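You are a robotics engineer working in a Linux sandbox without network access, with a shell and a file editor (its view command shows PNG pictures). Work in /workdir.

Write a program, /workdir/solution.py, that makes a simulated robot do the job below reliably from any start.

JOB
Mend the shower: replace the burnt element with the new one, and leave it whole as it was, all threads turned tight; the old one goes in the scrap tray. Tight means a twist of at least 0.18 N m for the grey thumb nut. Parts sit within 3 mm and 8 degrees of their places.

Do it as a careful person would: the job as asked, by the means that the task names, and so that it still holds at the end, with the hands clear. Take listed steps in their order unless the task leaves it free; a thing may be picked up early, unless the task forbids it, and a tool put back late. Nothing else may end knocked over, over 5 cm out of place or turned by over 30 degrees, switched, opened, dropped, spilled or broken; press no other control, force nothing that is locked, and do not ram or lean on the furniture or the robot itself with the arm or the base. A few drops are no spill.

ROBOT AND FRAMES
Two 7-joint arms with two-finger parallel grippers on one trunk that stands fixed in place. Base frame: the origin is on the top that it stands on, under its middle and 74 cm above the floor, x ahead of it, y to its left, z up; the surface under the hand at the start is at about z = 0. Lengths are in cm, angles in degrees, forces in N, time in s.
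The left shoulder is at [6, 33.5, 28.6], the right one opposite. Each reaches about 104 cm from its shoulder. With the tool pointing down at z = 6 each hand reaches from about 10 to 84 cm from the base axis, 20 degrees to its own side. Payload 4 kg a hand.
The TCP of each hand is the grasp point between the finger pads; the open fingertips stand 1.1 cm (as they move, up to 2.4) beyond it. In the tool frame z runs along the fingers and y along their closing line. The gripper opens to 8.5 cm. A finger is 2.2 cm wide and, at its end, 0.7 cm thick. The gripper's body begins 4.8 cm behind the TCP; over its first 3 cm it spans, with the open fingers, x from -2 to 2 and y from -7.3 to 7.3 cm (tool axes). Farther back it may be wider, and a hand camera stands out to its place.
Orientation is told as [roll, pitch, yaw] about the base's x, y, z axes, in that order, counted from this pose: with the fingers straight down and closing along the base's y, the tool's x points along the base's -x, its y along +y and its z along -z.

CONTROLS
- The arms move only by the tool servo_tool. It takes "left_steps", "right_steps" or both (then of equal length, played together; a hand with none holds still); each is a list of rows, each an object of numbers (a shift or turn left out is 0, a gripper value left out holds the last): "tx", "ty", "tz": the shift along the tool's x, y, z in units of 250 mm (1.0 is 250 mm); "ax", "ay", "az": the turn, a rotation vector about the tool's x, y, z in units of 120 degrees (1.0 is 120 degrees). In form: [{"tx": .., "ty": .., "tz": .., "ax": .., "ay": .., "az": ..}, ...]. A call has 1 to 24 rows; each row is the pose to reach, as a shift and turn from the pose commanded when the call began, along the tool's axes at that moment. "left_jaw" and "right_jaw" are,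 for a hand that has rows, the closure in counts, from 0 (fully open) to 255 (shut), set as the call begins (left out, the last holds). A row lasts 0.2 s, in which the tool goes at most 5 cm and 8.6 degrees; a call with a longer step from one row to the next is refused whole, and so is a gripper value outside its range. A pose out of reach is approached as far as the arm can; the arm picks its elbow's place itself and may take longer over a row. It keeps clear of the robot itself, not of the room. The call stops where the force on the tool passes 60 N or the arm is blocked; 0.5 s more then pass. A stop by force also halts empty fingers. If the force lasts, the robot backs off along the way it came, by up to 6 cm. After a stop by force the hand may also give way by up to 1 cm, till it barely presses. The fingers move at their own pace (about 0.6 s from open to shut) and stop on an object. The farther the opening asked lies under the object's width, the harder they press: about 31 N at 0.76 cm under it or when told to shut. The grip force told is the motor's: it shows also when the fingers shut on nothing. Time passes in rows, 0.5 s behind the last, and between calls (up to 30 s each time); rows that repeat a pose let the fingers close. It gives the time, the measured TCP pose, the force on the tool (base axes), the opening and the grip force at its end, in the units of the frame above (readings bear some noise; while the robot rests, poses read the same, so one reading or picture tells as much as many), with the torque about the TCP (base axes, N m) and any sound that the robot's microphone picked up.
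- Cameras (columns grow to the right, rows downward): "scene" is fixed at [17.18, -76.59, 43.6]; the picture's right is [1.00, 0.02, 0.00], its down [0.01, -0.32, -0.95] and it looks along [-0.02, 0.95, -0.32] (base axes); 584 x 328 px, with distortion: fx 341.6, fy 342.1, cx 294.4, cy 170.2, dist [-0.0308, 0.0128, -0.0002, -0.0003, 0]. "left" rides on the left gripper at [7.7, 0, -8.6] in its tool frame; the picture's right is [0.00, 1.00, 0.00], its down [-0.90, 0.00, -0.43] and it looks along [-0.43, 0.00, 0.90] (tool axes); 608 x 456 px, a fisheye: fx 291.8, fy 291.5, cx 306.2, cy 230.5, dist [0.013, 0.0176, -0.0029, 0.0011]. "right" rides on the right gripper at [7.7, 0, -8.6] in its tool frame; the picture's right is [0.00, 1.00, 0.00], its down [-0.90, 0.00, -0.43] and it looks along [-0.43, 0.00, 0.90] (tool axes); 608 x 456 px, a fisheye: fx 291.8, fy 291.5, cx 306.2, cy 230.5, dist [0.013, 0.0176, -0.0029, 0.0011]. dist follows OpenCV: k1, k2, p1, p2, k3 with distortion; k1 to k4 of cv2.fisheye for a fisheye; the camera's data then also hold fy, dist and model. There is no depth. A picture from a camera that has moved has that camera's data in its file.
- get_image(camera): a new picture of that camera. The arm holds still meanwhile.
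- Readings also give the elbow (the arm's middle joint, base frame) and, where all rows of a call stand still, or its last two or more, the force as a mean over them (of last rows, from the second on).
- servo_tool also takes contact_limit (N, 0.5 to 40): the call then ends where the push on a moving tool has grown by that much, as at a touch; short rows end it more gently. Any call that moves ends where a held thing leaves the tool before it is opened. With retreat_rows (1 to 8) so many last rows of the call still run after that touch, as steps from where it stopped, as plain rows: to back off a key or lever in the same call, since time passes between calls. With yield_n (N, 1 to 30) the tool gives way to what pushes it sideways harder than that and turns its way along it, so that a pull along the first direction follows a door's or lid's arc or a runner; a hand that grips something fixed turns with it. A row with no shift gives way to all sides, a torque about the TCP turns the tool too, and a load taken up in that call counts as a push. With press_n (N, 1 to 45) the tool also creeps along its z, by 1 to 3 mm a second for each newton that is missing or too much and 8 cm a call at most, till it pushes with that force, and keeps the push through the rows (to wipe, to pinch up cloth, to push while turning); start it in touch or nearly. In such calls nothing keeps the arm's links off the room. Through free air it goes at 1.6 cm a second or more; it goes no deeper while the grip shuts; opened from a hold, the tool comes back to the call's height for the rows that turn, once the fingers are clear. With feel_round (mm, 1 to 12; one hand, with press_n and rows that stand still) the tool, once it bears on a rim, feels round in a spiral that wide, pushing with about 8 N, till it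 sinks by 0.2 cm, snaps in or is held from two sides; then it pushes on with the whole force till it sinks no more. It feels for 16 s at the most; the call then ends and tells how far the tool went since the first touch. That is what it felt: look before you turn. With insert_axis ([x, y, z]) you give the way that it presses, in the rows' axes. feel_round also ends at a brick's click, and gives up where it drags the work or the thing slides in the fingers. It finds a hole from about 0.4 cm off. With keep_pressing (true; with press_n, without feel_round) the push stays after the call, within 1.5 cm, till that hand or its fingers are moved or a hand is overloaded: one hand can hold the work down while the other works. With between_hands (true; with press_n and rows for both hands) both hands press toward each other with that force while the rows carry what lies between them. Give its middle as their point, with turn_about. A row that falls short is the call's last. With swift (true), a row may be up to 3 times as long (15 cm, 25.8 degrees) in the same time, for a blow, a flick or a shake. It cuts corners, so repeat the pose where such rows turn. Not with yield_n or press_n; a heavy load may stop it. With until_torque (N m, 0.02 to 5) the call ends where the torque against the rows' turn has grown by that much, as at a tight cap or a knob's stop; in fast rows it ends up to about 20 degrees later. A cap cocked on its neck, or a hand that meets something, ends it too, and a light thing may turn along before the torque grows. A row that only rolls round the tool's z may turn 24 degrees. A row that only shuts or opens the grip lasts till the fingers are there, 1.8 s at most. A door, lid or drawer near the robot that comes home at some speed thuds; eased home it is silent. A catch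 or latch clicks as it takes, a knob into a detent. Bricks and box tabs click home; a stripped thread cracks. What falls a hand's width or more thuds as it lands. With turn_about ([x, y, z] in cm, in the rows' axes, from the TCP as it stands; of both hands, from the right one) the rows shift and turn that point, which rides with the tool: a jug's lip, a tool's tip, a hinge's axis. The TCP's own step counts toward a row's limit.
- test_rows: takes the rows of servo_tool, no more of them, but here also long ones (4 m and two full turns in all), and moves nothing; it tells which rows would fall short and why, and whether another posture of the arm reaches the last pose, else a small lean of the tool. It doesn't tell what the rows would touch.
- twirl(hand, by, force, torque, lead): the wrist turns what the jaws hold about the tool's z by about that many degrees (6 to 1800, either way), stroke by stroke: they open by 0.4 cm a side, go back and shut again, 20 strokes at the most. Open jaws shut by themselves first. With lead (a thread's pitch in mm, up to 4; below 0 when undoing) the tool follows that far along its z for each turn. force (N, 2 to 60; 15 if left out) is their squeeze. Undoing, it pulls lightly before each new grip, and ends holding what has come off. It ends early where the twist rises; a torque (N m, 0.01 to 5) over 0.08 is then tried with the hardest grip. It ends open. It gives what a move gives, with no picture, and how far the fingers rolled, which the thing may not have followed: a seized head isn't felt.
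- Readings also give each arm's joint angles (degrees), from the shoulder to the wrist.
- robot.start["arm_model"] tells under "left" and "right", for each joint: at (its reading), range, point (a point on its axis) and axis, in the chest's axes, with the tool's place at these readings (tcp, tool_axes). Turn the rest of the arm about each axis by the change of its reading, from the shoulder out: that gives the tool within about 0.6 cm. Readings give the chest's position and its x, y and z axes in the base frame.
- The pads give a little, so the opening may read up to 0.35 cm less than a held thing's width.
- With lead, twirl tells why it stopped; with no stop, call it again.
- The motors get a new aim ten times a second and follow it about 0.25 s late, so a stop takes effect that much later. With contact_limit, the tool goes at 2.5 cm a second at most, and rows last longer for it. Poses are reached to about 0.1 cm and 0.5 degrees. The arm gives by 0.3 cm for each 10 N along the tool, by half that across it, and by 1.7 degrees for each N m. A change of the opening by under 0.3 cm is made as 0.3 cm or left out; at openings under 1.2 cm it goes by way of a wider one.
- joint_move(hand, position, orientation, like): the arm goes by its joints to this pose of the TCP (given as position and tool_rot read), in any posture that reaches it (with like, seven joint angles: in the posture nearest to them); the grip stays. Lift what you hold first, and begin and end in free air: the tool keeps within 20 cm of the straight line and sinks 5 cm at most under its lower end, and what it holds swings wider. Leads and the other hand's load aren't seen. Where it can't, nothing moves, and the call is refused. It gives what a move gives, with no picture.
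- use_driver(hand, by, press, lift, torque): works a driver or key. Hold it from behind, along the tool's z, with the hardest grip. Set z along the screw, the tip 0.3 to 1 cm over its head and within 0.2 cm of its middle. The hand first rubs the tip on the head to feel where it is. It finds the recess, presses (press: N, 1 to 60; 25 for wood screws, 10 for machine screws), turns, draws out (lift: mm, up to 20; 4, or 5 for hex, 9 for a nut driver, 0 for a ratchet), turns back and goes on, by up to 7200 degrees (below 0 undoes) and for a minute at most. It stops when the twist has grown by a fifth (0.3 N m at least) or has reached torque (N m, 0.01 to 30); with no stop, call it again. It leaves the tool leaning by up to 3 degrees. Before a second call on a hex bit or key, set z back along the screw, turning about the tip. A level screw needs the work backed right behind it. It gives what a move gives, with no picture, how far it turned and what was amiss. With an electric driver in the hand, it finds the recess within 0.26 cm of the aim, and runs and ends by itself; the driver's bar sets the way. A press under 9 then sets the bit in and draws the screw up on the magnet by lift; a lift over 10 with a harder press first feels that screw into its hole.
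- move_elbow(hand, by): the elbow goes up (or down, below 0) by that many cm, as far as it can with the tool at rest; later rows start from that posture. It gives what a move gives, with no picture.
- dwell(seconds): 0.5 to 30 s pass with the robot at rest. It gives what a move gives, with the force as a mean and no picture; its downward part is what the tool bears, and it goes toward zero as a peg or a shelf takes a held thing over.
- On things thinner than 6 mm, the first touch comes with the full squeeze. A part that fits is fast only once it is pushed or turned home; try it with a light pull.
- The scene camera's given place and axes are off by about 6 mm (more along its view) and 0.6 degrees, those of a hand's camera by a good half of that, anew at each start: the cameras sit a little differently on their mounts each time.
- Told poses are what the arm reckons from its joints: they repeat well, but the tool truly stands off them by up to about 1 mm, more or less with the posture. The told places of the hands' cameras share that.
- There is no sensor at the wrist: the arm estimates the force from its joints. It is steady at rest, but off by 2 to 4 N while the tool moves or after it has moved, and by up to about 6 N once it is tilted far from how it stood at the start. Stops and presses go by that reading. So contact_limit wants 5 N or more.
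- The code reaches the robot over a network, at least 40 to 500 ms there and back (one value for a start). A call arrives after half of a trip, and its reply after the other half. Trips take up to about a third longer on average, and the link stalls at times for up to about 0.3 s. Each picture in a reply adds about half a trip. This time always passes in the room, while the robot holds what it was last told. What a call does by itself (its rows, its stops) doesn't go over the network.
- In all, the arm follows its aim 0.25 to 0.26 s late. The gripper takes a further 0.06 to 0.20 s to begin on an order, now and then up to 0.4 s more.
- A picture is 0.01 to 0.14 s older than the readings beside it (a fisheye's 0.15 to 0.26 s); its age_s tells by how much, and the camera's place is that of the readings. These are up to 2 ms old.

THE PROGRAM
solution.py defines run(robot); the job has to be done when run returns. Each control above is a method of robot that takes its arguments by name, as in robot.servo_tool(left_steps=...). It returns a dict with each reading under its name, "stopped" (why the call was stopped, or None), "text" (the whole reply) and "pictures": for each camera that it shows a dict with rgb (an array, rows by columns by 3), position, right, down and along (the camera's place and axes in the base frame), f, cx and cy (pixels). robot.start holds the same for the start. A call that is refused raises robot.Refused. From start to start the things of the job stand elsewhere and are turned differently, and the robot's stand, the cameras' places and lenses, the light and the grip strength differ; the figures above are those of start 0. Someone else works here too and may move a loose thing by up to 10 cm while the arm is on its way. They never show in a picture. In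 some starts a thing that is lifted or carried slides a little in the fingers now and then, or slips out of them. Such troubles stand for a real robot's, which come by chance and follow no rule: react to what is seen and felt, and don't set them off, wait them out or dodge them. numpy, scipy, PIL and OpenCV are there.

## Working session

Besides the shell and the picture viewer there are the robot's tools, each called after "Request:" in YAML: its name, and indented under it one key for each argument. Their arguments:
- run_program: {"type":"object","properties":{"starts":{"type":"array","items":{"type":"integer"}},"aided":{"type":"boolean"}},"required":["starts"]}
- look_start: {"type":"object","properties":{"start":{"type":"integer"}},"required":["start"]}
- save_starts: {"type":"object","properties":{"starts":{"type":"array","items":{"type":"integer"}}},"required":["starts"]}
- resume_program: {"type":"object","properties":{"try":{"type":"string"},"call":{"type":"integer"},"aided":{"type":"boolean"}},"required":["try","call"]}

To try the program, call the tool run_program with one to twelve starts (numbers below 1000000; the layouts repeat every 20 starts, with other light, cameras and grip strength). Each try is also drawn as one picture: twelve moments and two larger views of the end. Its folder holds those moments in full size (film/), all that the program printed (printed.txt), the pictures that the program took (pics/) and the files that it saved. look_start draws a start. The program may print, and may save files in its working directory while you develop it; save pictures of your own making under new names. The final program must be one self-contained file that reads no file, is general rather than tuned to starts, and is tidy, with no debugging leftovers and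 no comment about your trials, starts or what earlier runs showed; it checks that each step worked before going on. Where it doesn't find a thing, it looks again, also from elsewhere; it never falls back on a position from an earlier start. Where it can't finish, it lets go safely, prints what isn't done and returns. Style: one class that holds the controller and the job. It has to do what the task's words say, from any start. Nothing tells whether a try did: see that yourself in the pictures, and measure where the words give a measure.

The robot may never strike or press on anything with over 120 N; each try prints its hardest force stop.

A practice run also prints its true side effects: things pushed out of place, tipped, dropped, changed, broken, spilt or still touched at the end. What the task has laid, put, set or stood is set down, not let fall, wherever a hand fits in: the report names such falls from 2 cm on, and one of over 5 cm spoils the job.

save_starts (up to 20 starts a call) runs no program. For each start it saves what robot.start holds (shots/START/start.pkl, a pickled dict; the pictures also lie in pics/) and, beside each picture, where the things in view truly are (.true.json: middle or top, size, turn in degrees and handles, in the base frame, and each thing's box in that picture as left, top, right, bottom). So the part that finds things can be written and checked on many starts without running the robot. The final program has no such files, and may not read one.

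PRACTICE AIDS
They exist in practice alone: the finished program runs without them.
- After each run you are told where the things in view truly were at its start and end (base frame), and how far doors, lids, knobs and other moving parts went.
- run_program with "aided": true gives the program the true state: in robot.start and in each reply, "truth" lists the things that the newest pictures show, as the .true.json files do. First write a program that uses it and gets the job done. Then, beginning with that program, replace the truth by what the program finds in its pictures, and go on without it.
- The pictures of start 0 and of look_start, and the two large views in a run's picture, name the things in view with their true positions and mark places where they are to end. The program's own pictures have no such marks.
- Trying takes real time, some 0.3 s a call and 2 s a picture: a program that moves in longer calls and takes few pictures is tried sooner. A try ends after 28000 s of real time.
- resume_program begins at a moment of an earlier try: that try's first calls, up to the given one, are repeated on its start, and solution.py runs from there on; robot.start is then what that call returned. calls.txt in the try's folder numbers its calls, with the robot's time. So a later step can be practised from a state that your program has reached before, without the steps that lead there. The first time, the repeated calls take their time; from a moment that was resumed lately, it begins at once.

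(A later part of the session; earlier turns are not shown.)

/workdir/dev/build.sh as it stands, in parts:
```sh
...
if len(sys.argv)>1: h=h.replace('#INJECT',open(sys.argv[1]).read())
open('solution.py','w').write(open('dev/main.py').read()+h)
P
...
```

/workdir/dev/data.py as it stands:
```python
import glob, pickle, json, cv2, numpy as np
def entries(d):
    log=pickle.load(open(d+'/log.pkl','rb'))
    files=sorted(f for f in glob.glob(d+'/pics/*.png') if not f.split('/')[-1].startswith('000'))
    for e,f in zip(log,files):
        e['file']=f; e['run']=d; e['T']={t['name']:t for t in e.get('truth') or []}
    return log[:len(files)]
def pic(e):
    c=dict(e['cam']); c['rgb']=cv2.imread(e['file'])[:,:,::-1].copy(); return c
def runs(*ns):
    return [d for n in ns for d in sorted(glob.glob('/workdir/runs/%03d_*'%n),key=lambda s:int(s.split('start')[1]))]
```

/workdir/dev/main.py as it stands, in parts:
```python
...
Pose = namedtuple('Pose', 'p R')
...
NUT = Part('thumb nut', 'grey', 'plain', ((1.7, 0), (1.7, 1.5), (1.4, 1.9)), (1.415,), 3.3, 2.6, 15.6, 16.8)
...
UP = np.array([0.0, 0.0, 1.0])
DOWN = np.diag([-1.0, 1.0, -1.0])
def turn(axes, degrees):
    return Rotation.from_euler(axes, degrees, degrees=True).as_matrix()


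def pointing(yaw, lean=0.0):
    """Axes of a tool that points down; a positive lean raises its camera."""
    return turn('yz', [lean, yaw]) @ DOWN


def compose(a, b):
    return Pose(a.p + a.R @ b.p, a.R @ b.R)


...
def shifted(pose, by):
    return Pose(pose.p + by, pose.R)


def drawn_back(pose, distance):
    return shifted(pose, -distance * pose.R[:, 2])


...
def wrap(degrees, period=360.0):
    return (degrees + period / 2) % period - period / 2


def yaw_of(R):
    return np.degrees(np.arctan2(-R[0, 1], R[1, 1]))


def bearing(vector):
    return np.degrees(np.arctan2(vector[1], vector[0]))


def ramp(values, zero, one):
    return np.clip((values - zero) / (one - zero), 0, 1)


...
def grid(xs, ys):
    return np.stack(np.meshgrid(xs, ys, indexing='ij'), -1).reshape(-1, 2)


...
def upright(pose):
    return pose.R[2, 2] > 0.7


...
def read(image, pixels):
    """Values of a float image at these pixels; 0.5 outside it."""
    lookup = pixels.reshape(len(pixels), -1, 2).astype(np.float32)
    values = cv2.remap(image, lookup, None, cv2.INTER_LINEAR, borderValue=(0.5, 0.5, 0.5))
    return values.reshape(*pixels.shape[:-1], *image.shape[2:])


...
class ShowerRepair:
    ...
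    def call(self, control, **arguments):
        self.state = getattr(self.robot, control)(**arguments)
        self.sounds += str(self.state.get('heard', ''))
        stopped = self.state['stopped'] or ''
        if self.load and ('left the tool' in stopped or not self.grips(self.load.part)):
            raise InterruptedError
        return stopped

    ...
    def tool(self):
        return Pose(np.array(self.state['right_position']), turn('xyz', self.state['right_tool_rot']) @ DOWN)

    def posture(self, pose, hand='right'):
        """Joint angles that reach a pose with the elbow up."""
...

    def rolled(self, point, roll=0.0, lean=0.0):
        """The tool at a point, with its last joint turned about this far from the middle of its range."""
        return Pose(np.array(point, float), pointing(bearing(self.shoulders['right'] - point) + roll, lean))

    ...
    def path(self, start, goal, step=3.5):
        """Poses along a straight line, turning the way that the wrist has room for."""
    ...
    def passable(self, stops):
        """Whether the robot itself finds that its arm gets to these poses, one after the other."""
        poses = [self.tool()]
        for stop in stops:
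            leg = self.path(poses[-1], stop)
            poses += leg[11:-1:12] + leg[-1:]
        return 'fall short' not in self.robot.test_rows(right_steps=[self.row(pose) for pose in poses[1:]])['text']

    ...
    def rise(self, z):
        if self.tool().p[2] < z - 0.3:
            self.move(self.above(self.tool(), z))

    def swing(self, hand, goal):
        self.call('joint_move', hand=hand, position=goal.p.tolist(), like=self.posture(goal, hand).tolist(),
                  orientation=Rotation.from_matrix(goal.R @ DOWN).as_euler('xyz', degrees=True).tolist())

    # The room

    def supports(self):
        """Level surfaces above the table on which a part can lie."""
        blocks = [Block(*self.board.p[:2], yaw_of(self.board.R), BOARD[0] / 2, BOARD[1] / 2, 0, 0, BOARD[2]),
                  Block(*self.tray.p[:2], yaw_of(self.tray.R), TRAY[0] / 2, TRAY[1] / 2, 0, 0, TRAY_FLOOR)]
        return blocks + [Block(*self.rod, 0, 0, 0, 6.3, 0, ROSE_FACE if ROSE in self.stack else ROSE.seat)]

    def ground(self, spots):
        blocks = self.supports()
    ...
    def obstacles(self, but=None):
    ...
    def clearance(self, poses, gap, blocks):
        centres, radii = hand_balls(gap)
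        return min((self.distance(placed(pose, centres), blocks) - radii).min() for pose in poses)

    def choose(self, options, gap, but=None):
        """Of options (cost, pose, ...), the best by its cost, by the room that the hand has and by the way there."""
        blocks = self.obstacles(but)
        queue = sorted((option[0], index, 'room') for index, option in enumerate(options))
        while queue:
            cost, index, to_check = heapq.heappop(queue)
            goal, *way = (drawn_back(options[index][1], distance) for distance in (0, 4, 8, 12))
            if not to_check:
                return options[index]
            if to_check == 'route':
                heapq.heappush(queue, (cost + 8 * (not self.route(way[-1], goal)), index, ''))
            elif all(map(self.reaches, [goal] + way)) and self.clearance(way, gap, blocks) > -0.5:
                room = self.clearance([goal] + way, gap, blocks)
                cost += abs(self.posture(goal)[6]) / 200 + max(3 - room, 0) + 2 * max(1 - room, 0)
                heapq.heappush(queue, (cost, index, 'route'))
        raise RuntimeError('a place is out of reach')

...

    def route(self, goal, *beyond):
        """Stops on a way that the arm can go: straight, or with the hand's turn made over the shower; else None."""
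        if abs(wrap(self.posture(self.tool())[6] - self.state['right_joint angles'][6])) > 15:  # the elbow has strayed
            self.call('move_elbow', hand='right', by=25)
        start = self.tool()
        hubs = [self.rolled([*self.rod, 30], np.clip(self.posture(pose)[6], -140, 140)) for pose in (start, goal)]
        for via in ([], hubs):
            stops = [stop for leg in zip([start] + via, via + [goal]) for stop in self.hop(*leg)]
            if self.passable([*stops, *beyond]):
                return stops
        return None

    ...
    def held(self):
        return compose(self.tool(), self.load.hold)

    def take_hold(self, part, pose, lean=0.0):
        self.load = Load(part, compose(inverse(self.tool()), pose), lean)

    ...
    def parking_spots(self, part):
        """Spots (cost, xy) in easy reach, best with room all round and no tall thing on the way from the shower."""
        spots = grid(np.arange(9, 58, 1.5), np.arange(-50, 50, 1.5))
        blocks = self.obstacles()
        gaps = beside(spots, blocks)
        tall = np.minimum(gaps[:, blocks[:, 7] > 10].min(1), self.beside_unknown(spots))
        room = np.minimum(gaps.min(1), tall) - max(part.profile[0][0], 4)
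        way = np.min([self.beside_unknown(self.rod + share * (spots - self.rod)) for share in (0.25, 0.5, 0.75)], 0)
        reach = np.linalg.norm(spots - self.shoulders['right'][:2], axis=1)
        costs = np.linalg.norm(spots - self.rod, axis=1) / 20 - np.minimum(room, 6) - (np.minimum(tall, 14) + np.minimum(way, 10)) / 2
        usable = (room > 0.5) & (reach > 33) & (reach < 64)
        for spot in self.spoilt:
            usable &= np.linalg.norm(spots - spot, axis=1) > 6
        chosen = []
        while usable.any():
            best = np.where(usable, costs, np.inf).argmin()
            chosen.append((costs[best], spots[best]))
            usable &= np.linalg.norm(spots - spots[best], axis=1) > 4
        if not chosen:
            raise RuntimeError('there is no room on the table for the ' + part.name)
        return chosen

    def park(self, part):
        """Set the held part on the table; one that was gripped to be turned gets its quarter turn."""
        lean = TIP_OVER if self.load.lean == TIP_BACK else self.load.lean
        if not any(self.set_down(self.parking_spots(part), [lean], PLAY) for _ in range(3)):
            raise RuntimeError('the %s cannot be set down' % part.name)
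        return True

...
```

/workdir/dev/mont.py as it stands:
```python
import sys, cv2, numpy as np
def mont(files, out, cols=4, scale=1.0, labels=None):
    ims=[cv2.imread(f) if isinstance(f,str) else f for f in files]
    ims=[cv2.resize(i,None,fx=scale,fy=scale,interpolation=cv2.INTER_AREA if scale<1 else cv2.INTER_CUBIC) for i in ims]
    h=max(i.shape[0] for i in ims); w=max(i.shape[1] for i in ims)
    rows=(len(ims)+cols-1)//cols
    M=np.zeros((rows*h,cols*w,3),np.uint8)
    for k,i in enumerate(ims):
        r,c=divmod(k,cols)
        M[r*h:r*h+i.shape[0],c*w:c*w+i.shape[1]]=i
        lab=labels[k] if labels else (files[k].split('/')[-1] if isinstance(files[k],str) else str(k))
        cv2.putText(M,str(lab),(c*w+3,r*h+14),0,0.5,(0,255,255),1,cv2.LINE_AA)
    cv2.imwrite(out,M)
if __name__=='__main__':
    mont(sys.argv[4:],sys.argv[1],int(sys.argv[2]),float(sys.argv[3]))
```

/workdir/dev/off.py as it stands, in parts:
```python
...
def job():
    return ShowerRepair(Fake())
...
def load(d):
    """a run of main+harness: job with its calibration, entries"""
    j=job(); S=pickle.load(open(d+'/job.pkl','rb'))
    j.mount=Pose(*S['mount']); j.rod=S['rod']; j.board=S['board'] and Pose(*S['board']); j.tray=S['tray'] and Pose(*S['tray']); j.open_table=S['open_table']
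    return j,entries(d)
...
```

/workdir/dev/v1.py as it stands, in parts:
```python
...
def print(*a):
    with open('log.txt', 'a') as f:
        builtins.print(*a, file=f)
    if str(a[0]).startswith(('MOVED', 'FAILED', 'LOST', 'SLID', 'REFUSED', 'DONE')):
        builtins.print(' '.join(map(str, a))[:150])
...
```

```bash
cd /workdir; sed -n 40,75p runs/023_start75/log.txt | cut -c1-330; python3 - <<'P'
import sys; sys.path.insert(0,'/workdir/dev')
from off import *
j=job()
for d in ['runs/023_start75','runs/023_start86']:
  print(d)
  for i,e in enumerate(pickle.load(open(d+'/log.pkl','rb'))[:62]):
    s=e['state']; tool=Pose(np.array(s['right_position']), turn('xyz', s['right_tool_rot']) @ DOWN)
    print(i+1,e['tag'][-30:].ljust(30),tool.p,np.round(s['right_joint angles']),np.round(j.posture(tool)))
P
```

```text
  73  12  310.4  recover thumb nut
  75  12  312.6   seek thumb nut
  75  12  312.6    look_round [ 37.82 -34.05   0.95]
  76  12  312.6     choose 1.75 P([ 37.82 -34.05  14.95] yaw 98 up -1.00) room 7.9 J7 -80
  81  13  318.1     choose 1.75 P([ 37.82 -34.05  14.95] yaw 178 up -1.00) room 6.5 J7 0
  86  14  322.6     choose 1.75 P([ 37.82 -34.05  14.95] yaw -102 up -1.00) room 3.4 J7 80
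  90  15  327.1    look_round => (view,view,view) 
  90  15  327.1    search grey => (0.52,P([ 32.1  -23.81   0.  ] yaw -0 up 1.00)) 
  90  15  327.1    look_round [ 32.1  -23.81   0.95]
  91  15  327.1     choose 1.75 P([ 32.1  -23.81  14.95] yaw 119 up -1.00) room 4.9 J7 -80
  98  16  336.2     choose 2.75 P([ 26.45 -25.81  14.95] yaw -161 up -1.00) room 7.5 J7 -0
 103  17  340.7     choose 1.75 P([ 32.1  -23.81  14.95] yaw -81 up -1.00) room 4.8 J7 80
 107  18  345.2    look_round => (view,view,view) 
 107  18  345.2     search grey => (0.67,P([ 32.43 -23.86   0.  ] yaw -0 up 1.00)) 
 107  18  345.2     search grey => (0.57,P([ 31.58 -23.76   1.7 ] yaw -34 up 0.00)) 
 107  18  345.2     fit_face thumb nut => (1.71,P([ 32.47 -24.09   0.  ] yaw -0 up 1.00)) 
 107  18  345.2     fit_face thumb nut => (1.52,P([ 32.48 -24.06   0.  ] yaw -0 up 1.00)) 
 107  18  345.2     fit_face thumb nut => (1.38,P([ 32.43 -24.05   0.  ] yaw -0 up 1.00)) 
 107  18  345.2    which_way_up thumb nut => P([ 32.43 -23.86   0.  ] yaw -0 up 1.00) 
 107  18  345.2   seek => None P([ 32.43 -23.86   0.  ] yaw -0 up 1.00)err [0.03 0.24 0.  ] true yaw -19.0 tilt 0
 107  18  345.2  recover => None 
 107  18  345.2  fetch thumb nut
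 107  18  345.2   pick thumb nut False
 108  18  345.2    choose 4.75 P([ 32.53 -23.96   2.7 ] yaw -45 up -0.99) 6 room 3.2 J7 139
 114  19  350.8      fit_face thumb nut => (1.31,P([ 32.43 -24.05   0.  ] yaw -0 up 1.00)) 
 114  19  350.8     sight thumb nut => P([ 32.43 -24.05   0.  ] yaw -0 up 1.00) err [0.03 0.05 0.  ] true yaw -19.0 tilt 0
 117  20  353.5      fit_face thumb nut => (0.97,P([ 32.42 -24.09   0.  ] yaw -0 up 1.00)) 
 117  20  353.5     sight thumb nut => P([ 32.42 -24.09   0.  ] yaw -0 up 1.00) err [0.02 0.01 0.  ] true yaw -19.0 tilt 0
 117  20  353.5    home_in P([ 32.53 -23.96   2.7 ] yaw -45 up -0.99) => P([ 32.52 -24.18   2.7 ] yaw -45 up -0.99) 
 122  21  358.9     fit_face thumb nut => (1.47,P([ 32.4  -24.09   0.  ] yaw -0 up 1.00)) 
 122  21  358.9     take_hold P([ 32.4  -24.09   0.  ] yaw -0 up 1.00) => None hold [-0.09 -0.03  2.69] err [ 0.    0.01 -0.  ] true yaw -19.0 tilt 0
 122  21  358.9    close_on P([ 32.52 -24.18   2.7 ] yaw -45 up -0.99) => True 
 125  22  361.1     fit_face thumb nut => (1.78,P([ 32.51 -24.32   2.99] yaw -0 up 1.00)) 
 125  22  361.1     fit_face thumb nut => (1.78,P([ 32.51 -24.32   3.  ] yaw -0 up 1.00)) 
 125  22  361.1     take_hold P([ 32.51 -24.32   2.99] yaw -0 up 1.00) => None hold [-0.09 -0.02  2.7 ] err [ 0.01 -0.02 -0.01] true yaw -19.0 tilt 0
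 125  22  361.1    check_hold => None hold [-0.09 -0.02  2.7 ] P([ 32.51 -24.32   2.99] yaw -0 up 1.00)err [ 0.01 -0.02 -0.01] true yaw -19.0 tilt 0
runs/023_start75
1 survey/scan                    [24.06 -2.01 38.94] [ 56.   6.  -5.  85.   0.  89. 120.] [ 60.   6.   0.  85.   0.  89. 120.]
2 survey/scan                    [ 31.91 -29.99  39.  ] [ 27.  -8.  17.  99.   2.  89. -10.] [ 7. -7.  0. 98.  0. 89. -7.]
3 survey/scan                    [28.03 18.   38.92] [ 64.  37.  -8.  39.   5. 104. -39.] [ 67.  37.   0.  40.  -0. 104. -37.]
4 survey                         [25.83  0.25 27.26] [ 28.  17. -41.  97.  12.  70. 114.] [ 59.  13.   0.  99.   0.  69. 126.]
5 survey                         [19.15 -6.42 26.2 ] [ 31.   4. -34. 112.   2.  65.  60.] [ 64.   2.   0. 113.  -0.  65.  62.]
6 survey                         [18.   -6.6  27.23] [ 33.   1. -32. 112.   0.  66.  -0.] [ 65.   0.   0. 113.  -0.  66.   0.]
7 survey                         [17.37 -5.62 26.16] [ 36.   3. -32. 113.   2.  64. -63.] [ 67.   2.   0. 114.  -0.  64. -62.]
8 survey                         [19.11  2.15 23.21] [  50.   16.  -24.  104.    7.   62. -132.] [  70.   14.    0.  105.    0.   61. -124.]
9 survey                         [21.77 -0.11 25.35] [ 29.  21. -35.  97.  -0.  73. -58.] [ 55.  18.   0.  98. -12.  75. -45.]
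10 survey                         [17.74 -7.11 25.87] [ 23. -10. -35. 124.  -9.  52.  12.] [ 66.  -8.   0. 125.   0.  51.  -0.]
11 survey                         [20.85 -0.31 21.11] [ 35.  18. -39. 109.  13.  58. -13.] [ 65.  13.   0. 110.  -0.  56.   0.]
12 take_off thumb nut/check_hold  [21.52 -0.03 21.39] [ 16.  30. -70. 107.  31.  65.  98.] [ 65.  14.   0. 109.   0.  57. 131.]
13  nut/seek thumb nut/look_round [ 37.75 -34.06  14.85] [ 18.  15.  24. 124.  -9.  42. -70.] [ -2.  15.   0. 123.   0.  42. -80.]
14  nut/seek thumb nut/look_round [ 37.81 -34.02  14.94] [  4.  15.   7. 123.  -2.  42.   2.] [ -2.  15.   0. 123.   0.  42.  -0.]
15  nut/seek thumb nut/look_round [ 37.89 -34.06  15.  ] [-11.  16. -11. 123.   4.  42.  76.] [ -2.  15.   0. 123.  -0.  42.  80.]
16  nut/seek thumb nut/look_round [ 32.16 -23.83  14.93] [  7.  11. -13. 130.   4.  40. -84.] [ 19.  10.   0. 130.  -0.  40. -80.]
17  nut/seek thumb nut/look_round [ 26.49 -25.81  14.99] [ -3.   4. -24. 138.   4.  39.  -4.] [ 20.   3.   0. 138.   1.  39.  -1.]
18  nut/seek thumb nut/look_round [ 32.04 -23.81  14.99] [-11.  13. -35. 129.  11.  40.  68.] [ 20.  10.   0. 130.   0.  40.  80.]
19 ck thumb nut/home_in thumb nut [ 33.42 -24.83  14.59] [-26.  20. -46. 125.  13.  44. 107.] [ 11.  14.   0. 126.  -7.  43. 129.]
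20 ck thumb nut/home_in thumb nut [ 32.75 -24.48   6.78] [-14.  30. -35. 132.  25.  28.  96.] [ 12.  25.   0. 133. -11.  26. 133.]
21 k thumb nut/close_on thumb nut [ 32.56 -24.2    2.68] [ -7.  36. -26. 134.  31.  19.  90.] [ 13.  32.   0. 135. -18.  17. 140.]
22  nut/pick thumb nut/check_hold [ 32.66 -24.44   5.68] [-13.  32. -33. 133.  27.  26.  93.] [ 12.  27.   0. 134. -13.  23. 135.]
23  thumb nut/set_down/check_hold [ 38.88 -36.7    6.69] [-10.  27.   3. 129. -18.  23.  89.] [-12.  27.   0. 129. -16.  23.  86.]
24 mb nut/park thumb nut/set_down [ 38.45 -37.63  12.63] [ -9.  18.   6. 126. -12.  36.  84.] [-13.  18.   0. 125.  -9.  35.  81.]
25 ck thumb nut/home_in thumb nut [ 39.07 -36.46  14.67] [ 14.  17.  25. 122. -10.  43.  18.] [ -6.  17.   0. 121.   0.  42.   6.]
26 ck thumb nut/home_in thumb nut [ 38.99 -36.61   6.64] [  8.  28.  18. 127. -18.  28.  25.] [ -6.  28.   0. 126.   0.  26.   6.]
27 k thumb nut/close_on thumb nut [ 38.99 -36.44   2.62] [  4.  34.  13. 129. -22.  19.  28.] [ -6.  34.   0. 128.   0.  18.   6.]
28  nut/pick thumb nut/check_hold [ 39.02 -36.54   5.62] [  6.  30.  17. 128. -20.  25.  26.] [ -6.  29.   0. 127.   0.  23.   6.]
29  thumb nut/set_down/check_hold [ 38.94 -36.49   6.52] [  7.  28.  18. 127. -19.  27.  25.] [ -6.  28.   0. 127.   0.  26.   6.]
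30 park thumb nut/set_down        [ 38.95 -36.57  12.64] [ 11.  20.  22. 124. -12.  39.  20.] [ -7.  19.   0. 123.  -1.  38.   7.]
31 take_off rose/check_hold       [21.46  0.05 26.27] [ 56.  11. -10. 103.   2.  66.  -2.] [ 65.  10.   0. 103.   0.  66.  -0.]
32 park rose/set_down/check_hold  [ 34.56 -50.    11.54] [ -4.  23.  36. 125. -22.  38.  24.] [-31.  20.   0. 124.  -0.  35.   1.]
33 park rose/set_down             [ 34.53 -50.05  17.48] [  2.  16.  41. 119. -14.  50.  16.] [-31.  14.   0. 118.   0.  48.   0.]
34 take_off chamber/check_hold    [21.42 -0.03 23.98] [ 38.  15. -34. 105.  10.  63. -10.] [ 65.  12.   0. 106.   0.  62.  -0.]
35 hamber/seek chamber/look_round [23.94 26.37 17.15] [ 67.  50. -14.  56.  11.  75. -86.] [ 73.  49.   0.  56.   0.  75. -80.]
36 hamber/seek chamber/look_round [23.96 26.27 17.06] [ 61.  52. -30.  56.  24.  77. -13.] [73. 49.  0. 57.  0. 74. -0.]
37 hamber/seek chamber/look_round [23.94 26.26 17.11] [ 56.  56. -46.  56.  37.  81.  60.] [73. 49.  0. 57. -0. 74. 80.]
38 hamber/seek chamber/look_round [13.79 14.37 17.1 ] [ 97.  32.  26.  92. -16.  60. -66.] [ 81.  31.   0.  92.  -0.  58. -80.]
39 hamber/seek chamber/look_round [13.76 14.37 17.08] [84. 30.  5. 92. -3. 58.  3.] [81. 31.  0. 92. -0. 58. -0.]
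40 hamber/seek chamber/look_round [13.74 14.39 17.15] [ 71.  32. -15.  91.   9.  58.  72.] [81. 31.  0. 92.  0. 58. 79.]
41 r/pick chamber/home_in chamber [14.74 15.78 17.22] [84. 32.  7. 88. -4. 60. -1.] [80. 32.  0. 88.  0. 60. -5.]
42 hamber/seek chamber/look_round [14.74 15.81 17.1 ] [ 96.  34.  26.  89. -16.  61. -66.] [ 80.  32.   0.  88.   0.  59. -80.]
43 hamber/seek chamber/look_round [14.67 15.74 17.11] [84. 32.  6. 88. -3. 60.  3.] [80. 32.  0. 88.  0. 60. -1.]
44 hamber/seek chamber/look_round [14.72 15.83 17.09] [ 70.  34. -15.  88.   9.  60.  72.] [80. 32.  0. 88. -0. 59. 80.]
45 /pick chamber/close_on chamber [12.98 14.85  3.18] [ 71.  49.  12.  98. -50.  54. -38.] [ 63.  49.   0.  98. -41.  48. -46.]
46 hamber/pick chamber/check_hold [14.35 14.42  5.56] [ 70.  47.  14.  97. -48.  58. -41.] [ 62.  47.   0.  96. -38.  52. -48.]
47 rk chamber/set_down/check_hold [ 8.58 17.69  5.9 ] [ 103.   72.  -21.   63.   59.  101. -152.] [ 112.   70.    0.   64.   44.   92. -145.]
runs/023_start86
1 survey/scan                    [23.99 -2.02 39.  ] [ 56.   6.  -4.  85.   0.  89. 120.] [ 60.   6.   0.  85.  -0.  89. 120.]
2 survey/scan                    [ 32.05 -29.97  38.95] [ 27.  -8.  17.  98.   2.  89. -10.] [ 7. -7.  0. 98.  0. 89. -7.]
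3 survey/scan                    [28.   17.94 39.05] [ 64.  37.  -8.  40.   5. 104. -39.] [ 67.  36.   0.  40.   0. 104. -37.]
4 survey                         [30.98 -5.63 27.21] [ 20.  14. -34. 100.   8.  69. 118.] [ 48.  11.   0. 101.   0.  68. 127.]
5 survey                         [ 23.05 -10.9   26.22] [ 22.   0. -30. 115.   0.  65.  62.] [ 52.  -1.   0. 116.  -0.  65.  62.]
6 survey                         [ 21.92 -10.87  27.24] [ 22.  -2. -31. 115.  -1.  67.   2.] [ 54.  -2.   0. 115.  -0.  67.  -0.]
7 survey                         [21.55 -9.75 26.18] [ 23.   0. -32. 115.   0.  64. -62.] [ 56.  -1.   0. 116.   0.  64. -62.]
8 survey                         [24.71 -2.44 23.19] [  36.   14.  -27.  107.    7.   60. -131.] [  58.   12.    0.  108.   -0.   60. -123.]
9 survey                         [26.89 -5.28 25.36] [ 16.  19. -36. 100.  -1.  73. -57.] [ 43.  15.   0. 101. -12.  74. -45.]
10 survey                         [ 21.59 -11.3   25.86] [ 13. -12. -32. 126. -11.  53.  15.] [ 54. -11.   0. 127.  -0.  52.   0.]
11 survey                         [26.   -5.23 21.21] [ 21.  15. -40. 112.  12.  57. -13.] [ 54.  11.   0. 113.   0.  56.  -0.]
12 take_off thumb nut/check_hold  [26.46 -4.97 21.43] [ 29.  14. -30. 111.   8.  57.  -8.] [ 54.  12.   0. 112.  -0.  57.   1.]
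13  nut/seek thumb nut/look_round [19.55 14.55 14.94] [ 70.  34.  -6.  90.   4.  56. -83.] [ 74.  34.   0.  90.   0.  56. -80.]
14  nut/seek thumb nut/look_round [19.51 14.44 14.99] [ 58.  37. -26.  90.  18.  58. -16.] [74. 34.  0. 90. -0. 56. -0.]
15  nut/seek thumb nut/look_round [19.6  14.5  14.95] [ 51.  40. -38.  90.  27.  60.  58.] [74. 34.  0. 91. -0. 55. 81.]
16 ck thumb nut/home_in thumb nut [18.55 15.64 14.54] [75. 35. -0. 89.  0. 56. -1.] [76. 35.  0. 89.  0. 56. -1.]
17 ck thumb nut/home_in thumb nut [18.73 15.5   6.64] [76. 42.  1. 94. -1. 45.  0.] [75. 42.  0. 94.  0. 45. -1.]
18 k thumb nut/close_on thumb nut [18.64 15.45  2.57] [76. 46.  1. 95. -1. 39.  0.] [75. 46.  0. 95.  0. 39. -0.]
19  nut/pick thumb nut/check_hold [18.65 15.5   5.59] [76. 43.  0. 94. -0. 43.  0.] [75. 43.  0. 94. -0. 43. -0.]
20  thumb nut/set_down/check_hold [19.52 14.5   6.53] [74. 41. -0. 95.  0. 44.  1.] [74. 41.  0. 95.  0. 44.  1.]
21 park thumb nut/set_down        [19.45 14.45 12.6 ] [74. 36.  0. 92. -0. 52.  1.] [74. 36.  0. 92.  0. 52.  1.]
22 take_off rose/check_hold       [26.48 -5.02 26.2 ] [ 60.   8.   8. 106.  -1.  65.   1.] [ 54.   8.   0. 106.   0.  65.  -0.]
23 park rose/set_down/check_hold  [35.98 23.52 11.44] [64. 55.  6. 55. -5. 71.  1.] [62. 55.  0. 55. -0. 71. -2.]
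24 park rose/set_down             [36.04 23.46 17.41] [64. 52.  6. 50. -4. 79.  0.] [62. 52.  0. 49.  0. 79. -2.]
25 chamber/standing_proud chamber [26.45 -4.97 23.48] [ 58.  10.   6. 110.  -1.  60.   2.] [ 54.  10.   0. 110.  -0.  60.   0.]
26 take_off chamber/check_hold    [26.48 -5.03 24.03] [ 60.  10.   7. 109.  -1.  62.   2.] [ 54.  10.   0. 109.  -0.  61.  -0.]
27 rk chamber/set_down/check_hold [ 38.98 -33.48   9.28] [ 20.  25.  28. 126. -21.  34.  23.] [ -1.  24.   0. 125.   0.  31.   1.]
28 park chamber/set_down          [ 39.01 -33.5   15.3 ] [ 25.  17.  32. 122. -13.  44.  15.] [ -1.  16.   0. 121.  -0.  43.   1.]
29 e_off burnt element/check_hold [26.48 -4.97 23.57] [ 59.  10.   6. 110.  -1.  61.   1.] [ 54.  10.   0. 109.   0.  61.  -0.]
30 /seek burnt element/look_round [ 22.09 -26.97  21.2 ] [ 42. -13.  17. 136.   5.  56. -88.] [ 21. -12.   0. 136.   0.  56. -80.]
31 /seek burnt element/look_round [ 22.07 -26.89  21.16] [ 62. -16.  32. 137.  10.  57. -16.] [ 21. -12.   0. 136.  -0.  56.   0.]
32 /seek burnt element/look_round [ 22.08 -26.9   21.25] [ 56. -15.  28. 137.   8.  57.  67.] [ 21. -12.   0. 136.  -0.  56.  80.]
33  element/home_in burnt element [ 26.4  -25.75  16.43] [ 44.  17.  32. 124.  -9.  62.   9.] [ 18.  16.   0. 123.  -1.  62.  -2.]
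34  element/home_in burnt element [ 23.78 -26.4    8.87] [ 40.  26.  28. 134. -15.  44.  16.] [ 18.  24.   0. 133.  -2.  43.  -2.]
35 element/close_on burnt element [ 22.47 -26.85   5.19] [ 37.  32.  25. 138. -21.  36.  22.] [ 18.  30.   0. 137.  -2.  33.  -1.]
36 /pick burnt element/check_hold [ 23.41 -26.55   7.93] [ 40.  27.  28. 135. -17.  42.  18.] [ 19.  26.   0. 134.  -2.  40.  -2.]
37 scrap burnt element/look_round [ 22.05 -26.93  18.01] [ 49.  -9.  24. 141.   5.  48. -87.] [ 21.  -8.   0. 141.   0.  48. -80.]
38 scrap burnt element/look_round [ 21.93 -26.94  17.99] [ 64. -12.  36. 142.  10.  48. -15.] [ 21.  -8.   0. 141.   0.  47.  -1.]
39 scrap burnt element/look_round [ 22.01 -26.89  18.03] [ 89. -19.  53. 142.  19.  51.  52.] [ 21.  -8.   0. 141.   0.  47.  80.]
40 nt element/set_down/check_hold [ 22.15 -26.46   9.19] [ 33.  23.  18. 136. -11.  43.   9.] [ 19.  23.   0. 135.  -2.  42.  -2.]
41 scrap burnt element/set_down   [ 25.39 -25.54  14.56] [ 34.  18.  19. 126.  -7.  57.   5.] [ 19.  17.   0. 126.  -2.  57.  -3.]
42 find_contacts                  [26.49 -5.05 23.51] [ 54.  10.   0. 110.   0.  60.   0.] [ 54.  10.   0. 109.   0.  61.  -0.]
43 nt/seek new element/look_round [31.2  10.   16.27] [ 70.  34.  16.  89. -10.  59. -71.] [ 60.  33.   0.  89.  -0.  58. -80.]
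44 nt/seek new element/look_round [31.19  9.93 16.17] [57. 34. -3. 88.  2. 58. -2.] [60. 33.  0. 88. -0. 58. -0.]
45 nt/seek new element/look_round [31.11  9.99 16.27] [ 44.  36. -25.  88.  16.  59.  66.] [60. 33.  0. 89. -0. 58. 80.]
46 ew element/home_in new element [31.12  9.91 16.81] [56. 33. -5. 88.  3. 59. -2.] [60. 33.  0. 88.  0. 59.  0.]
47 ew element/home_in new element [31.14  9.99  8.76] [57. 40. -4. 93.  3. 47. -2.] [59. 39.  0. 93. -0. 47.  1.]
48 w element/close_on new element [31.1   9.9   4.82] [58. 43. -3. 95.  4. 42. -2.] [60. 43.  0. 95.  0. 42. -0.]
49 nt/pick new element/check_hold [31.11  9.94  7.8 ] [58. 40. -3. 94.  3. 46. -2.] [60. 40.  0. 94.  0. 46. -0.]
50 nt/seek new element/look_round [22.4   1.9  16.23] [ 73.  21.  11. 111.  -6.  49. -83.] [ 65.  21.   0. 111.  -0.  48. -88.]
51 nt/seek new element/look_round [27.85 -0.58 16.23] [ 55.  22.  -2. 109.   1.  49.  -1.] [ 56.  21.   0. 109.   0.  49.  -0.]
52 nt/seek new element/look_round [27.83 -0.56 21.17] [ 40.  18. -21. 105.   8.  58.  72.] [ 56.  17.   0. 105.  -0.  57.  80.]
53 nt/seek new element/look_round [41.   10.75 26.23] [ 59.  37.  16.  63. -10.  81. -73.] [ 51.  37.   0.  63.  -0.  81. -80.]
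54 nt/seek new element/look_round [35.53 15.11 16.22] [57. 41. -2. 73.  1. 66. -8.] [58. 41.  0. 73. -0. 66. -7.]
55 nt/seek new element/look_round [35.65  6.15 16.15] [ 38.  35. -24.  90.  16.  58.  65.] [53. 32.  0. 91.  0. 57. 78.]
56 w element/close_on new element [40.   10.69  2.82] [ 40.  50. -26.  94.  47.  38. 105.] [ 56.  46.   0.  95.  15.  30. 130.]
57 nt/pick new element/check_hold [39.43 10.44  5.63] [ 39.  47. -28.  95.  45.  41. 107.] [ 57.  43.   0.  95.  14.  33. 131.]
58 ew element/set_down/check_hold [ 36.91 -46.02   6.82] [  2.  32.  22. 121.  -1.  34.  63.] [-13.  31.   0. 121.  17.  36.  44.]
59 wn/seek new element/look_round [ 35.98 -47.08  15.89] [ 22.  23.  63. 122. -27.  50. -49.] [-25.  15.   0. 120.   0.  44. -80.]
60 wn/seek new element/look_round [ 35.96 -47.01  15.89] [-21.  15.   5. 120.  -2.  45.   2.] [-25.  15.   0. 120.  -0.  44.  -0.]
61 wn/seek new element/look_round [ 35.99 -47.09  15.89] [-35.  16. -11. 120.   4.  45.  76.] [-25.  15.   0. 120.  -0.  45.  81.]
62 w element/close_on new element [ 35.59 -46.52   2.55] [-28.  34.  -5. 129.   9.  17.  62.] [-24.  34.   0. 129.   0.  17.  70.]
```

```bash
cd /workdir; cp dev/main.py dev/main_v3a.py; python3 - <<'P'
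s=open('dev/main.py').read()
def rep(a,b):
    global s
    assert s.count(a)==1,(s.count(a),a)
    s=s.replace(a,b)
rep('''    def rolled(self, point''','''    def strain(self, pose):
        """How near a pose takes the wrist to its limits, or to being stretched straight."""
        twist, bend, roll = abs(self.posture(pose)[4:])
        return roll / 200 + 1.5 * (ramp(roll, 120, 150) + ramp(twist, 50, 80) + ramp(bend, 30, 15))

    def rolled(self, point''')
rep('''        """Whether the robot itself finds that its arm gets to these poses, one after the other."""
        poses = [self.tool()]
        for stop in stops:
            leg = self.path(poses[-1], stop)
''','''        """Whether the arm gets to these poses, one after the other, without its wrist turning over."""
        poses = [self.tool()]
        for stop in stops:
            leg = self.path(poses[-1], stop)
            if any(abs(twist) > 90 or bend < 12 for twist, bend in (self.posture(pose)[4:6] for pose in leg[::2])):
                return False
''')
rep('''        queue = sorted((option[0], index, 'room') for index, option in enumerate(options))
''','''        queue, patience = sorted((option[0], index, 'room') for index, option in enumerate(options)), 60
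''')
rep('''                heapq.heappush(queue, (cost + 8 * (not self.route(way[-1], goal)), index, ''))
''','''                blocked = patience > 0 and not self.route(way[-1], goal)
                patience -= blocked
                heapq.heappush(queue, (cost + 30 * blocked, index, ''))
''')
rep('''cost += abs(self.posture(goal)[6]) / 200 + max''','''cost += self.strain(goal) + max''')
rep('''    def route(self, goal, *beyond):
        """Stops on a way that the arm can go: straight, or with the hand's turn made over the shower; else None."""
        if abs(wrap(self.posture(self.tool())[6] - self.state['right_joint angles'][6])) > 15:  # the elbow has strayed
            self.call('move_elbow', hand='right', by=25)
''','''    def route(self, goal, *beyond):
        """Stops on a way that the arm can go: straight, or with the hand's turn made over the shower; else None."""
        self.straighten()
''')
rep('''    # The room
''','''    def straighten(self):
        """Bring the arm back to its usual posture if its wrist has turned over or its elbow has strayed."""
        bend, roll = self.state['right_joint angles'][5:]
        if bend < 0:
            self.rise(36)
            self.swing('right', self.rolled([*self.rod, 36]))
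        elif abs(wrap(self.posture(self.tool())[6] - roll)) > 15:
            self.call('move_elbow', hand='right', by=25)

    # The room
''')
rep('''        """Spots (cost, xy) in easy reach, best with room all round and no tall thing on the way from the shower."""
        spots = grid(np.arange(9, 58, 1.5), np.arange(-50, 50, 1.5))
''','''        """Spots (cost, xy) in easy reach, best with room all round and no tall thing on the way from the shower."""
        spots = grid(np.arange(9, 66, 1.5), np.arange(-50, 50, 1.5))
''')
rep('''        usable = (room > 0.5) & (reach > 33) & (reach < 64)
''','''        if not upright(self.held()):  # the leans of a quarter turn need a long arm, well clear of the trunk
            costs += 15 * (ramp(reach, 54, 44) + ramp(spots[:, 0], 24, 14))
        usable = (room > 0.5) & (reach > 33) & (reach < 64)
''')
open('dev/main.py','w').write(s)
P
cat > dev/turn_off.py <<'P'
import sys,glob,time; sys.path.insert(0,'/workdir/dev')
from off import *
seen={}
for d in sorted(glob.glob('runs/01[6-9]_*')+glob.glob('runs/02*'))[::-1]:
    try: open(d+'/job.pkl')
    except: continue
    k=int(d.split('start')[1])%20
    seen.setdefault(k,d)
class Got(Exception): pass
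for k in sorted(seen):
    j,E=load(seen[k]); 
    if j.rod is None: continue
    j.passable0=j.passable
    j.robot.test_rows=lambda **k:{'text':'ok'}
    j.straighten=lambda:None
    def setp(p):
        j.state=dict(j.state); j.state['right_position']=list(p.p); j.state['right_tool_rot']=list(Rotation.from_matrix(p.R@DOWN).as_euler('xyz',degrees=True)); j.state['right_joint angles']=list(j.posture(p)); j.state['right_finger_gap']=3.3
    out=[]
    for case in ('inv','lying'):
        tool=Pose(np.array([*j.rod,30.]),pointing(bearing(j.shoulders['right'][:2]-j.rod)+90,-30)); setp(tool)
        part=NUT
        if case=='inv': pose=Pose(tool.p+0.4*tool.R[:,2]+0.95*UP,turn('x',180))
        else:
            y=yaw_of(tool.R); R=turn('yz',[90,y+180]); pose=Pose(tool.p+0.4*tool.R[:,2]-0.95*R[:,2],R)
        j.take_hold(part,pose,-30)
        def trav(g): raise Got(g)
        j.travel=trav; t=time.time()
        try: j.park(part)
        except Got as e:
            g=shifted(e.args[0],-4*UP); a=compose(g,j.load.hold)
            out.append('%s %s r %.0f %s up %.1f room %.1f %.0fs'%(case,g.p[:2],np.linalg.norm((g.p-j.shoulders['right'])[:2]),np.round(j.posture(g)[3:]),a.R[2,2],j.clearance([drawn_back(g,x) for x in (0,4,8,12)],5.1,j.obstacles()),time.time()-t))
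        except RuntimeError as e: out.append(str(e))
    print(k,j.rod.round(),' | '.join(out),flush=True)
P
python3 dev/turn_off.py
```

```text
0 [21. 10.] inv [ 8.67 17.59] r 51 [  63.   44.   90. -147.] up 0.0 room 1.0 1s | lying [ 8.67 17.59] r 51 [  63.   44.   90. -147.] up 1.0 room 1.0 0s
1 [22.  5.] inv [26.65 20.5 ] r 57 [  84.   69.   67. -149.] up -0.0 room 0.6 1s | lying [26.65 20.5 ] r 57 [  84.   69.   67. -149.] up 1.0 room 0.6 0s
2 [21.  5.] inv [26.65 20.5 ] r 57 [  84.   69.   67. -149.] up -0.0 room 0.6 1s | lying [26.65 20.5 ] r 57 [  84.   69.   67. -149.] up 1.0 room 0.6 0s
3 [21.  0.] inv [28.15 22.  ] r 59 [  81.   70.   67. -146.] up -0.0 room -0.0 1s | lying [28.15 22.  ] r 59 [  81.   70.   67. -146.] up 1.0 room -0.0 0s
4 [22. -0.] inv [32.65 20.5 ] r 60 [  85.   75.   64. -148.] up -0.0 room 0.5 1s | lying [32.65 20.5 ] r 60 [  85.   75.   64. -148.] up 1.0 room 0.5 0s
5 [27.  0.] inv [26.65 20.5 ] r 57 [  84.   69.   67. -149.] up -0.0 room 0.6 1s | lying [26.65 20.5 ] r 57 [  84.   69.   67. -149.] up 1.0 room 0.6 0s
6 [26. -5.] inv [ 52.41 -50.33] r 50 [ 73. -47.  83. 149.] up -0.0 room 6.8 1s | lying [28.15 20.5 ] r 58 [  85.   71.   66. -149.] up 1.0 room 1.4 0s
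7 [21.  0.] inv [31.15 22.  ] r 60 [  82.   72.   65. -146.] up -0.0 room -0.9 1s | lying [31.15 22.  ] r 60 [  82.   72.   65. -146.] up 1.0 room -0.9 0s
8 [21.  5.] inv [28.15 20.5 ] r 58 [  85.   71.   66. -149.] up -0.0 room 1.4 0s | lying [28.15 20.5 ] r 58 [  85.   71.   66. -149.] up 1.0 room 1.4 0s
9 [21.  5.] inv [31.15 20.5 ] r 59 [  85.   73.   65. -148.] up -0.0 room 0.6 0s | lying [31.15 20.5 ] r 59 [  85.   73.   65. -148.] up 1.0 room 0.6 0s
10 [21.  0.] inv [34.15 20.5 ] r 60 [  85.   76.   63. -148.] up -0.0 room 0.6 1s | lying [34.15 20.5 ] r 60 [  85.   76.   63. -148.] up 1.0 room 0.6 0s
11 [ 17. -10.] inv [28.15 20.5 ] r 58 [  85.   71.   66. -149.] up -0.0 room 1.4 1s | lying [28.15 20.5 ] r 58 [  85.   71.   66. -149.] up 1.0 room 1.4 0s
12 [21.  5.] inv [26.65 20.5 ] r 57 [  84.   69.   67. -149.] up -0.0 room 0.6 0s | lying [26.65 20.5 ] r 57 [  84.   69.   67. -149.] up 1.0 room 0.6 0s
13 [26. 10.] inv [ 8.67 17.59] r 51 [  63.   44.   90. -147.] up -0.0 room 1.0 1s | lying [ 8.67 17.59] r 51 [  63.   44.   90. -147.] up 1.0 room 1.0 0s
14 [27. -5.] inv [38.65 20.5 ] r 63 [  84.   80.   61. -147.] up -0.0 room 0.6 1s | lying [38.65 20.5 ] r 63 [  84.   80.   61. -147.] up 1.0 room 0.6 0s
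15 [22.  0.] inv [28.15 22.  ] r 59 [  81.   70.   67. -146.] up -0.0 room -0.0 1s | lying [28.15 22.  ] r 59 [  81.   70.   67. -146.] up 1.0 room -0.0 0s
16 [21.  5.] inv [35.65 20.5 ] r 61 [  85.   77.   62. -148.] up -0.0 room 0.5 1s | lying [35.65 20.5 ] r 61 [  85.   77.   62. -148.] up 1.0 room 0.5 0s
17 [26. 10.] inv [ 8.67 17.59] r 51 [  63.   44.   90. -147.] up -0.0 room 1.0 1s | lying [ 8.67 17.59] r 51 [  63.   44.   90. -147.] up 1.0 room 1.0 0s
18 [22. 10.] inv [ 8.67 17.59] r 51 [  63.   44.   90. -147.] up -0.0 room 1.0 0s | lying [ 8.67 17.59] r 51 [  63.   44.   90. -147.] up 1.0 room 1.0 0s
19 [27. -0.] inv [26.65 20.5 ] r 57 [  84.   69.   67. -149.] up -0.0 room 0.6 1s | lying [26.65 20.5 ] r 57 [  84.   69.   67. -149.] up 1.0 room 0.6 0s
```

```bash
cd /workdir; python3 - <<'P'
import sys; sys.path.insert(0,'/workdir/dev')
from off import *
j=job(); S=j.shoulders['right']
for L in (60,45,40):
  print('lean',L,'   rows r, cols roll; strain(over)/strain(back)')
  print('   ',*['%9d'%x for x in range(0,181,15)])
  for r in range(36,70,3):
    out=[]
    for roll in range(0,181,15):
        p=np.array([S[0]+r*0.7071,S[1]+r*0.7071,2.5]); t=[]
        for lean in (L,-30):
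            g=j.rolled(p,roll,lean); W=[g,drawn_back(g,6),drawn_back(g,12),shifted(g,12*UP)]
            t.append('%.1f'%max(map(j.strain,W)) if all(map(j.reaches,W)) else ' - ')
        out.append('%9s'%'/'.join(t))
    print('%3d'%r,*out)
P
```

```text
lean 60    rows r, cols roll; strain(over)/strain(back)
            0        15        30        45        60        75        90       105       120       135       150       165       180
 36    - /0.0    - /0.0    - /0.1    - /0.1    - /0.2    - /0.2    - /0.2    - /0.6    - / -     - / -     - / -     - / -     - / - 
 39    - /0.0    - /0.0    - /0.1    - /0.1    - /0.2    - /0.2    - /0.2    - /0.5    - /1.5    - / -     - / -     - / -     - / - 
 42    - /0.0    - /0.0    - /0.1    - /0.1    - /0.2    - /0.2    - /0.2    - /0.4    - /1.3    - / -     - / -     - / -     - / - 
 45    - /0.0    - /0.0    - /0.1    - /0.1    - /0.2    - /0.2    - /0.3    - /0.3    - /1.1    - / -     - / -     - / -     - / - 
 48    - /0.0    - /0.1    - /0.1    - /0.2    - /0.2    - /0.2    - /0.3   2.2/0.3    - /0.9    - / -     - / -     - / -     - / - 
 51    - / -     - / -     - /0.1    - /0.2    - /0.2    - /0.2   2.2/0.3   2.0/0.3    - /0.7    - /2.0    - / -     - / -     - / - 
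 54    - / -     - / -     - / -     - /0.2    - /0.2    - /0.3   2.0/0.3    - /0.3    - /0.5    - /1.6    - / -     - / -     - / - 
 57    - / -     - / -     - / -     - / -     - /0.2   2.7/0.3   1.8/0.3    - /0.4    - /0.4    - /1.2    - / -     - / -     - / - 
 60    - / -     - / -     - / -     - / -     - / -    2.4/0.3   1.5/0.3    - /0.4    - /0.4    - /0.8    - /2.5    - / -     - / - 
 63    - / -     - / -     - / -     - / -    3.3/ -    2.1/0.3    - /0.3    - /0.4    - /0.4    - /0.5    - /2.0    - / -     - / - 
 66    - / -     - / -     - / -     - / -    3.0/ -    1.7/ -     - /0.4    - /0.4    - /0.4    - /0.5    - /1.4    - / -     - / - 
 69    - / -     - / -     - / -     - / -    2.6/ -    1.4/ -     - / -     - /0.4    - /0.5    - /0.5    - /1.0    - / -     - / - 
lean 45    rows r, cols roll; strain(over)/strain(back)
            0        15        30        45        60        75        90       105       120       135       150       165       180
 36    - /0.0    - /0.0    - /0.1    - /0.1    - /0.2    - /0.2    - /0.2    - /0.6    - / -     - / -     - / -     - / -     - / - 
 39    - /0.0    - /0.0    - /0.1    - /0.1    - /0.2    - /0.2    - /0.2    - /0.5    - /1.5    - / -     - / -     - / -     - / - 
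 42    - /0.0    - /0.0    - /0.1    - /0.1    - /0.2    - /0.2    - /0.2    - /0.4    - /1.3    - / -     - / -     - / -     - / - 
 45    - /0.0    - /0.0    - /0.1    - /0.1    - /0.2    - /0.2    - /0.3    - /0.3    - /1.1    - / -     - / -     - / -     - / - 
 48    - /0.0    - /0.1    - /0.1    - /0.2    - /0.2   2.7/0.2   2.1/0.3   2.1/0.3   2.2/0.9    - / -     - / -     - / -     - / - 
 51    - / -     - / -     - /0.1    - /0.2    - /0.2   2.4/0.2   1.9/0.3   1.9/0.3   2.1/0.7    - /2.0    - / -     - / -     - / - 
 54    - / -     - / -     - / -     - /0.2   3.2/0.2   2.0/0.3   1.6/0.3   1.7/0.3    - /0.5    - /1.6    - / -     - / -     - / - 
 57    - / -     - / -     - / -     - / -    2.8/0.2   1.7/0.3   1.4/0.3   1.5/0.4    - /0.4    - /1.2    - / -     - / -     - / - 
 60    - / -     - / -     - / -     - / -    2.3/ -    1.4/0.3   1.2/0.3    - /0.4    - /0.4    - /0.8    - /2.5    - / -     - / - 
 63    - / -     - / -     - / -     - / -    1.9/ -    1.0/0.3   0.9/0.3    - /0.4    - /0.4    - /0.5    - /2.0    - / -     - / - 
 66    - / -     - / -     - / -     - / -    1.4/ -    0.7/ -     - /0.4    - /0.4    - /0.4    - /0.5    - /1.4    - / -     - / - 
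 69    - / -     - / -     - / -    2.1/ -    1.1/ -    0.6/ -     - / -     - /0.4    - /0.5    - /0.5    - /1.0    - / -     - / - 
lean 40    rows r, cols roll; strain(over)/strain(back)
            0        15        30        45        60        75        90       105       120       135       150       165       180
 36    - /0.0    - /0.0    - /0.1    - /0.1    - /0.2    - /0.2    - /0.2    - /0.6    - / -     - / -     - / -     - / -     - / - 
 39    - /0.0    - /0.0    - /0.1    - /0.1    - /0.2    - /0.2    - /0.2    - /0.5    - /1.5    - / -     - / -     - / -     - / - 
 42    - /0.0    - /0.0    - /0.1    - /0.1    - /0.2    - /0.2    - /0.2    - /0.4    - /1.3    - / -     - / -     - / -     - / - 
 45    - /0.0    - /0.0    - /0.1    - /0.1    - /0.2    - /0.2   2.1/0.3   2.2/0.3    - /1.1    - / -     - / -     - / -     - / - 
 48    - /0.0    - /0.1    - /0.1    - /0.2    - /0.2   2.3/0.2   1.9/0.3   2.0/0.3   2.2/0.9    - / -     - / -     - / -     - / - 
 51    - / -     - / -     - /0.1    - /0.2   3.1/0.2   2.0/0.2   1.7/0.3   1.8/0.3   2.1/0.7    - /2.0    - / -     - / -     - / - 
 54    - / -     - / -     - / -     - /0.2   2.6/0.2   1.6/0.3   1.5/0.3   1.6/0.3   1.9/0.5    - /1.6    - / -     - / -     - / - 
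 57    - / -     - / -     - / -     - / -    2.1/0.2   1.3/0.3   1.3/0.3   1.4/0.4    - /0.4    - /1.2    - / -     - / -     - / - 
 60    - / -     - / -     - / -     - / -    1.7/ -    1.0/0.3   1.0/0.3   1.2/0.4    - /0.4    - /0.8    - /2.5    - / -     - / - 
 63    - / -     - / -     - / -    2.3/ -    1.2/ -    0.7/0.3   0.8/0.3    - /0.4    - /0.4    - /0.5    - /2.0    - / -     - / - 
 66    - / -     - / -     - / -    1.6/ -    0.9/ -    0.6/ -    0.6/0.4    - /0.4    - /0.4    - /0.5    - /1.4    - / -     - / - 
 69    - / -     - / -     - / -    1.3/ -    0.7/ -    0.6/ -     - / -     - /0.4    - /0.5    - /0.5    - /1.0    - / -     - / - 
```

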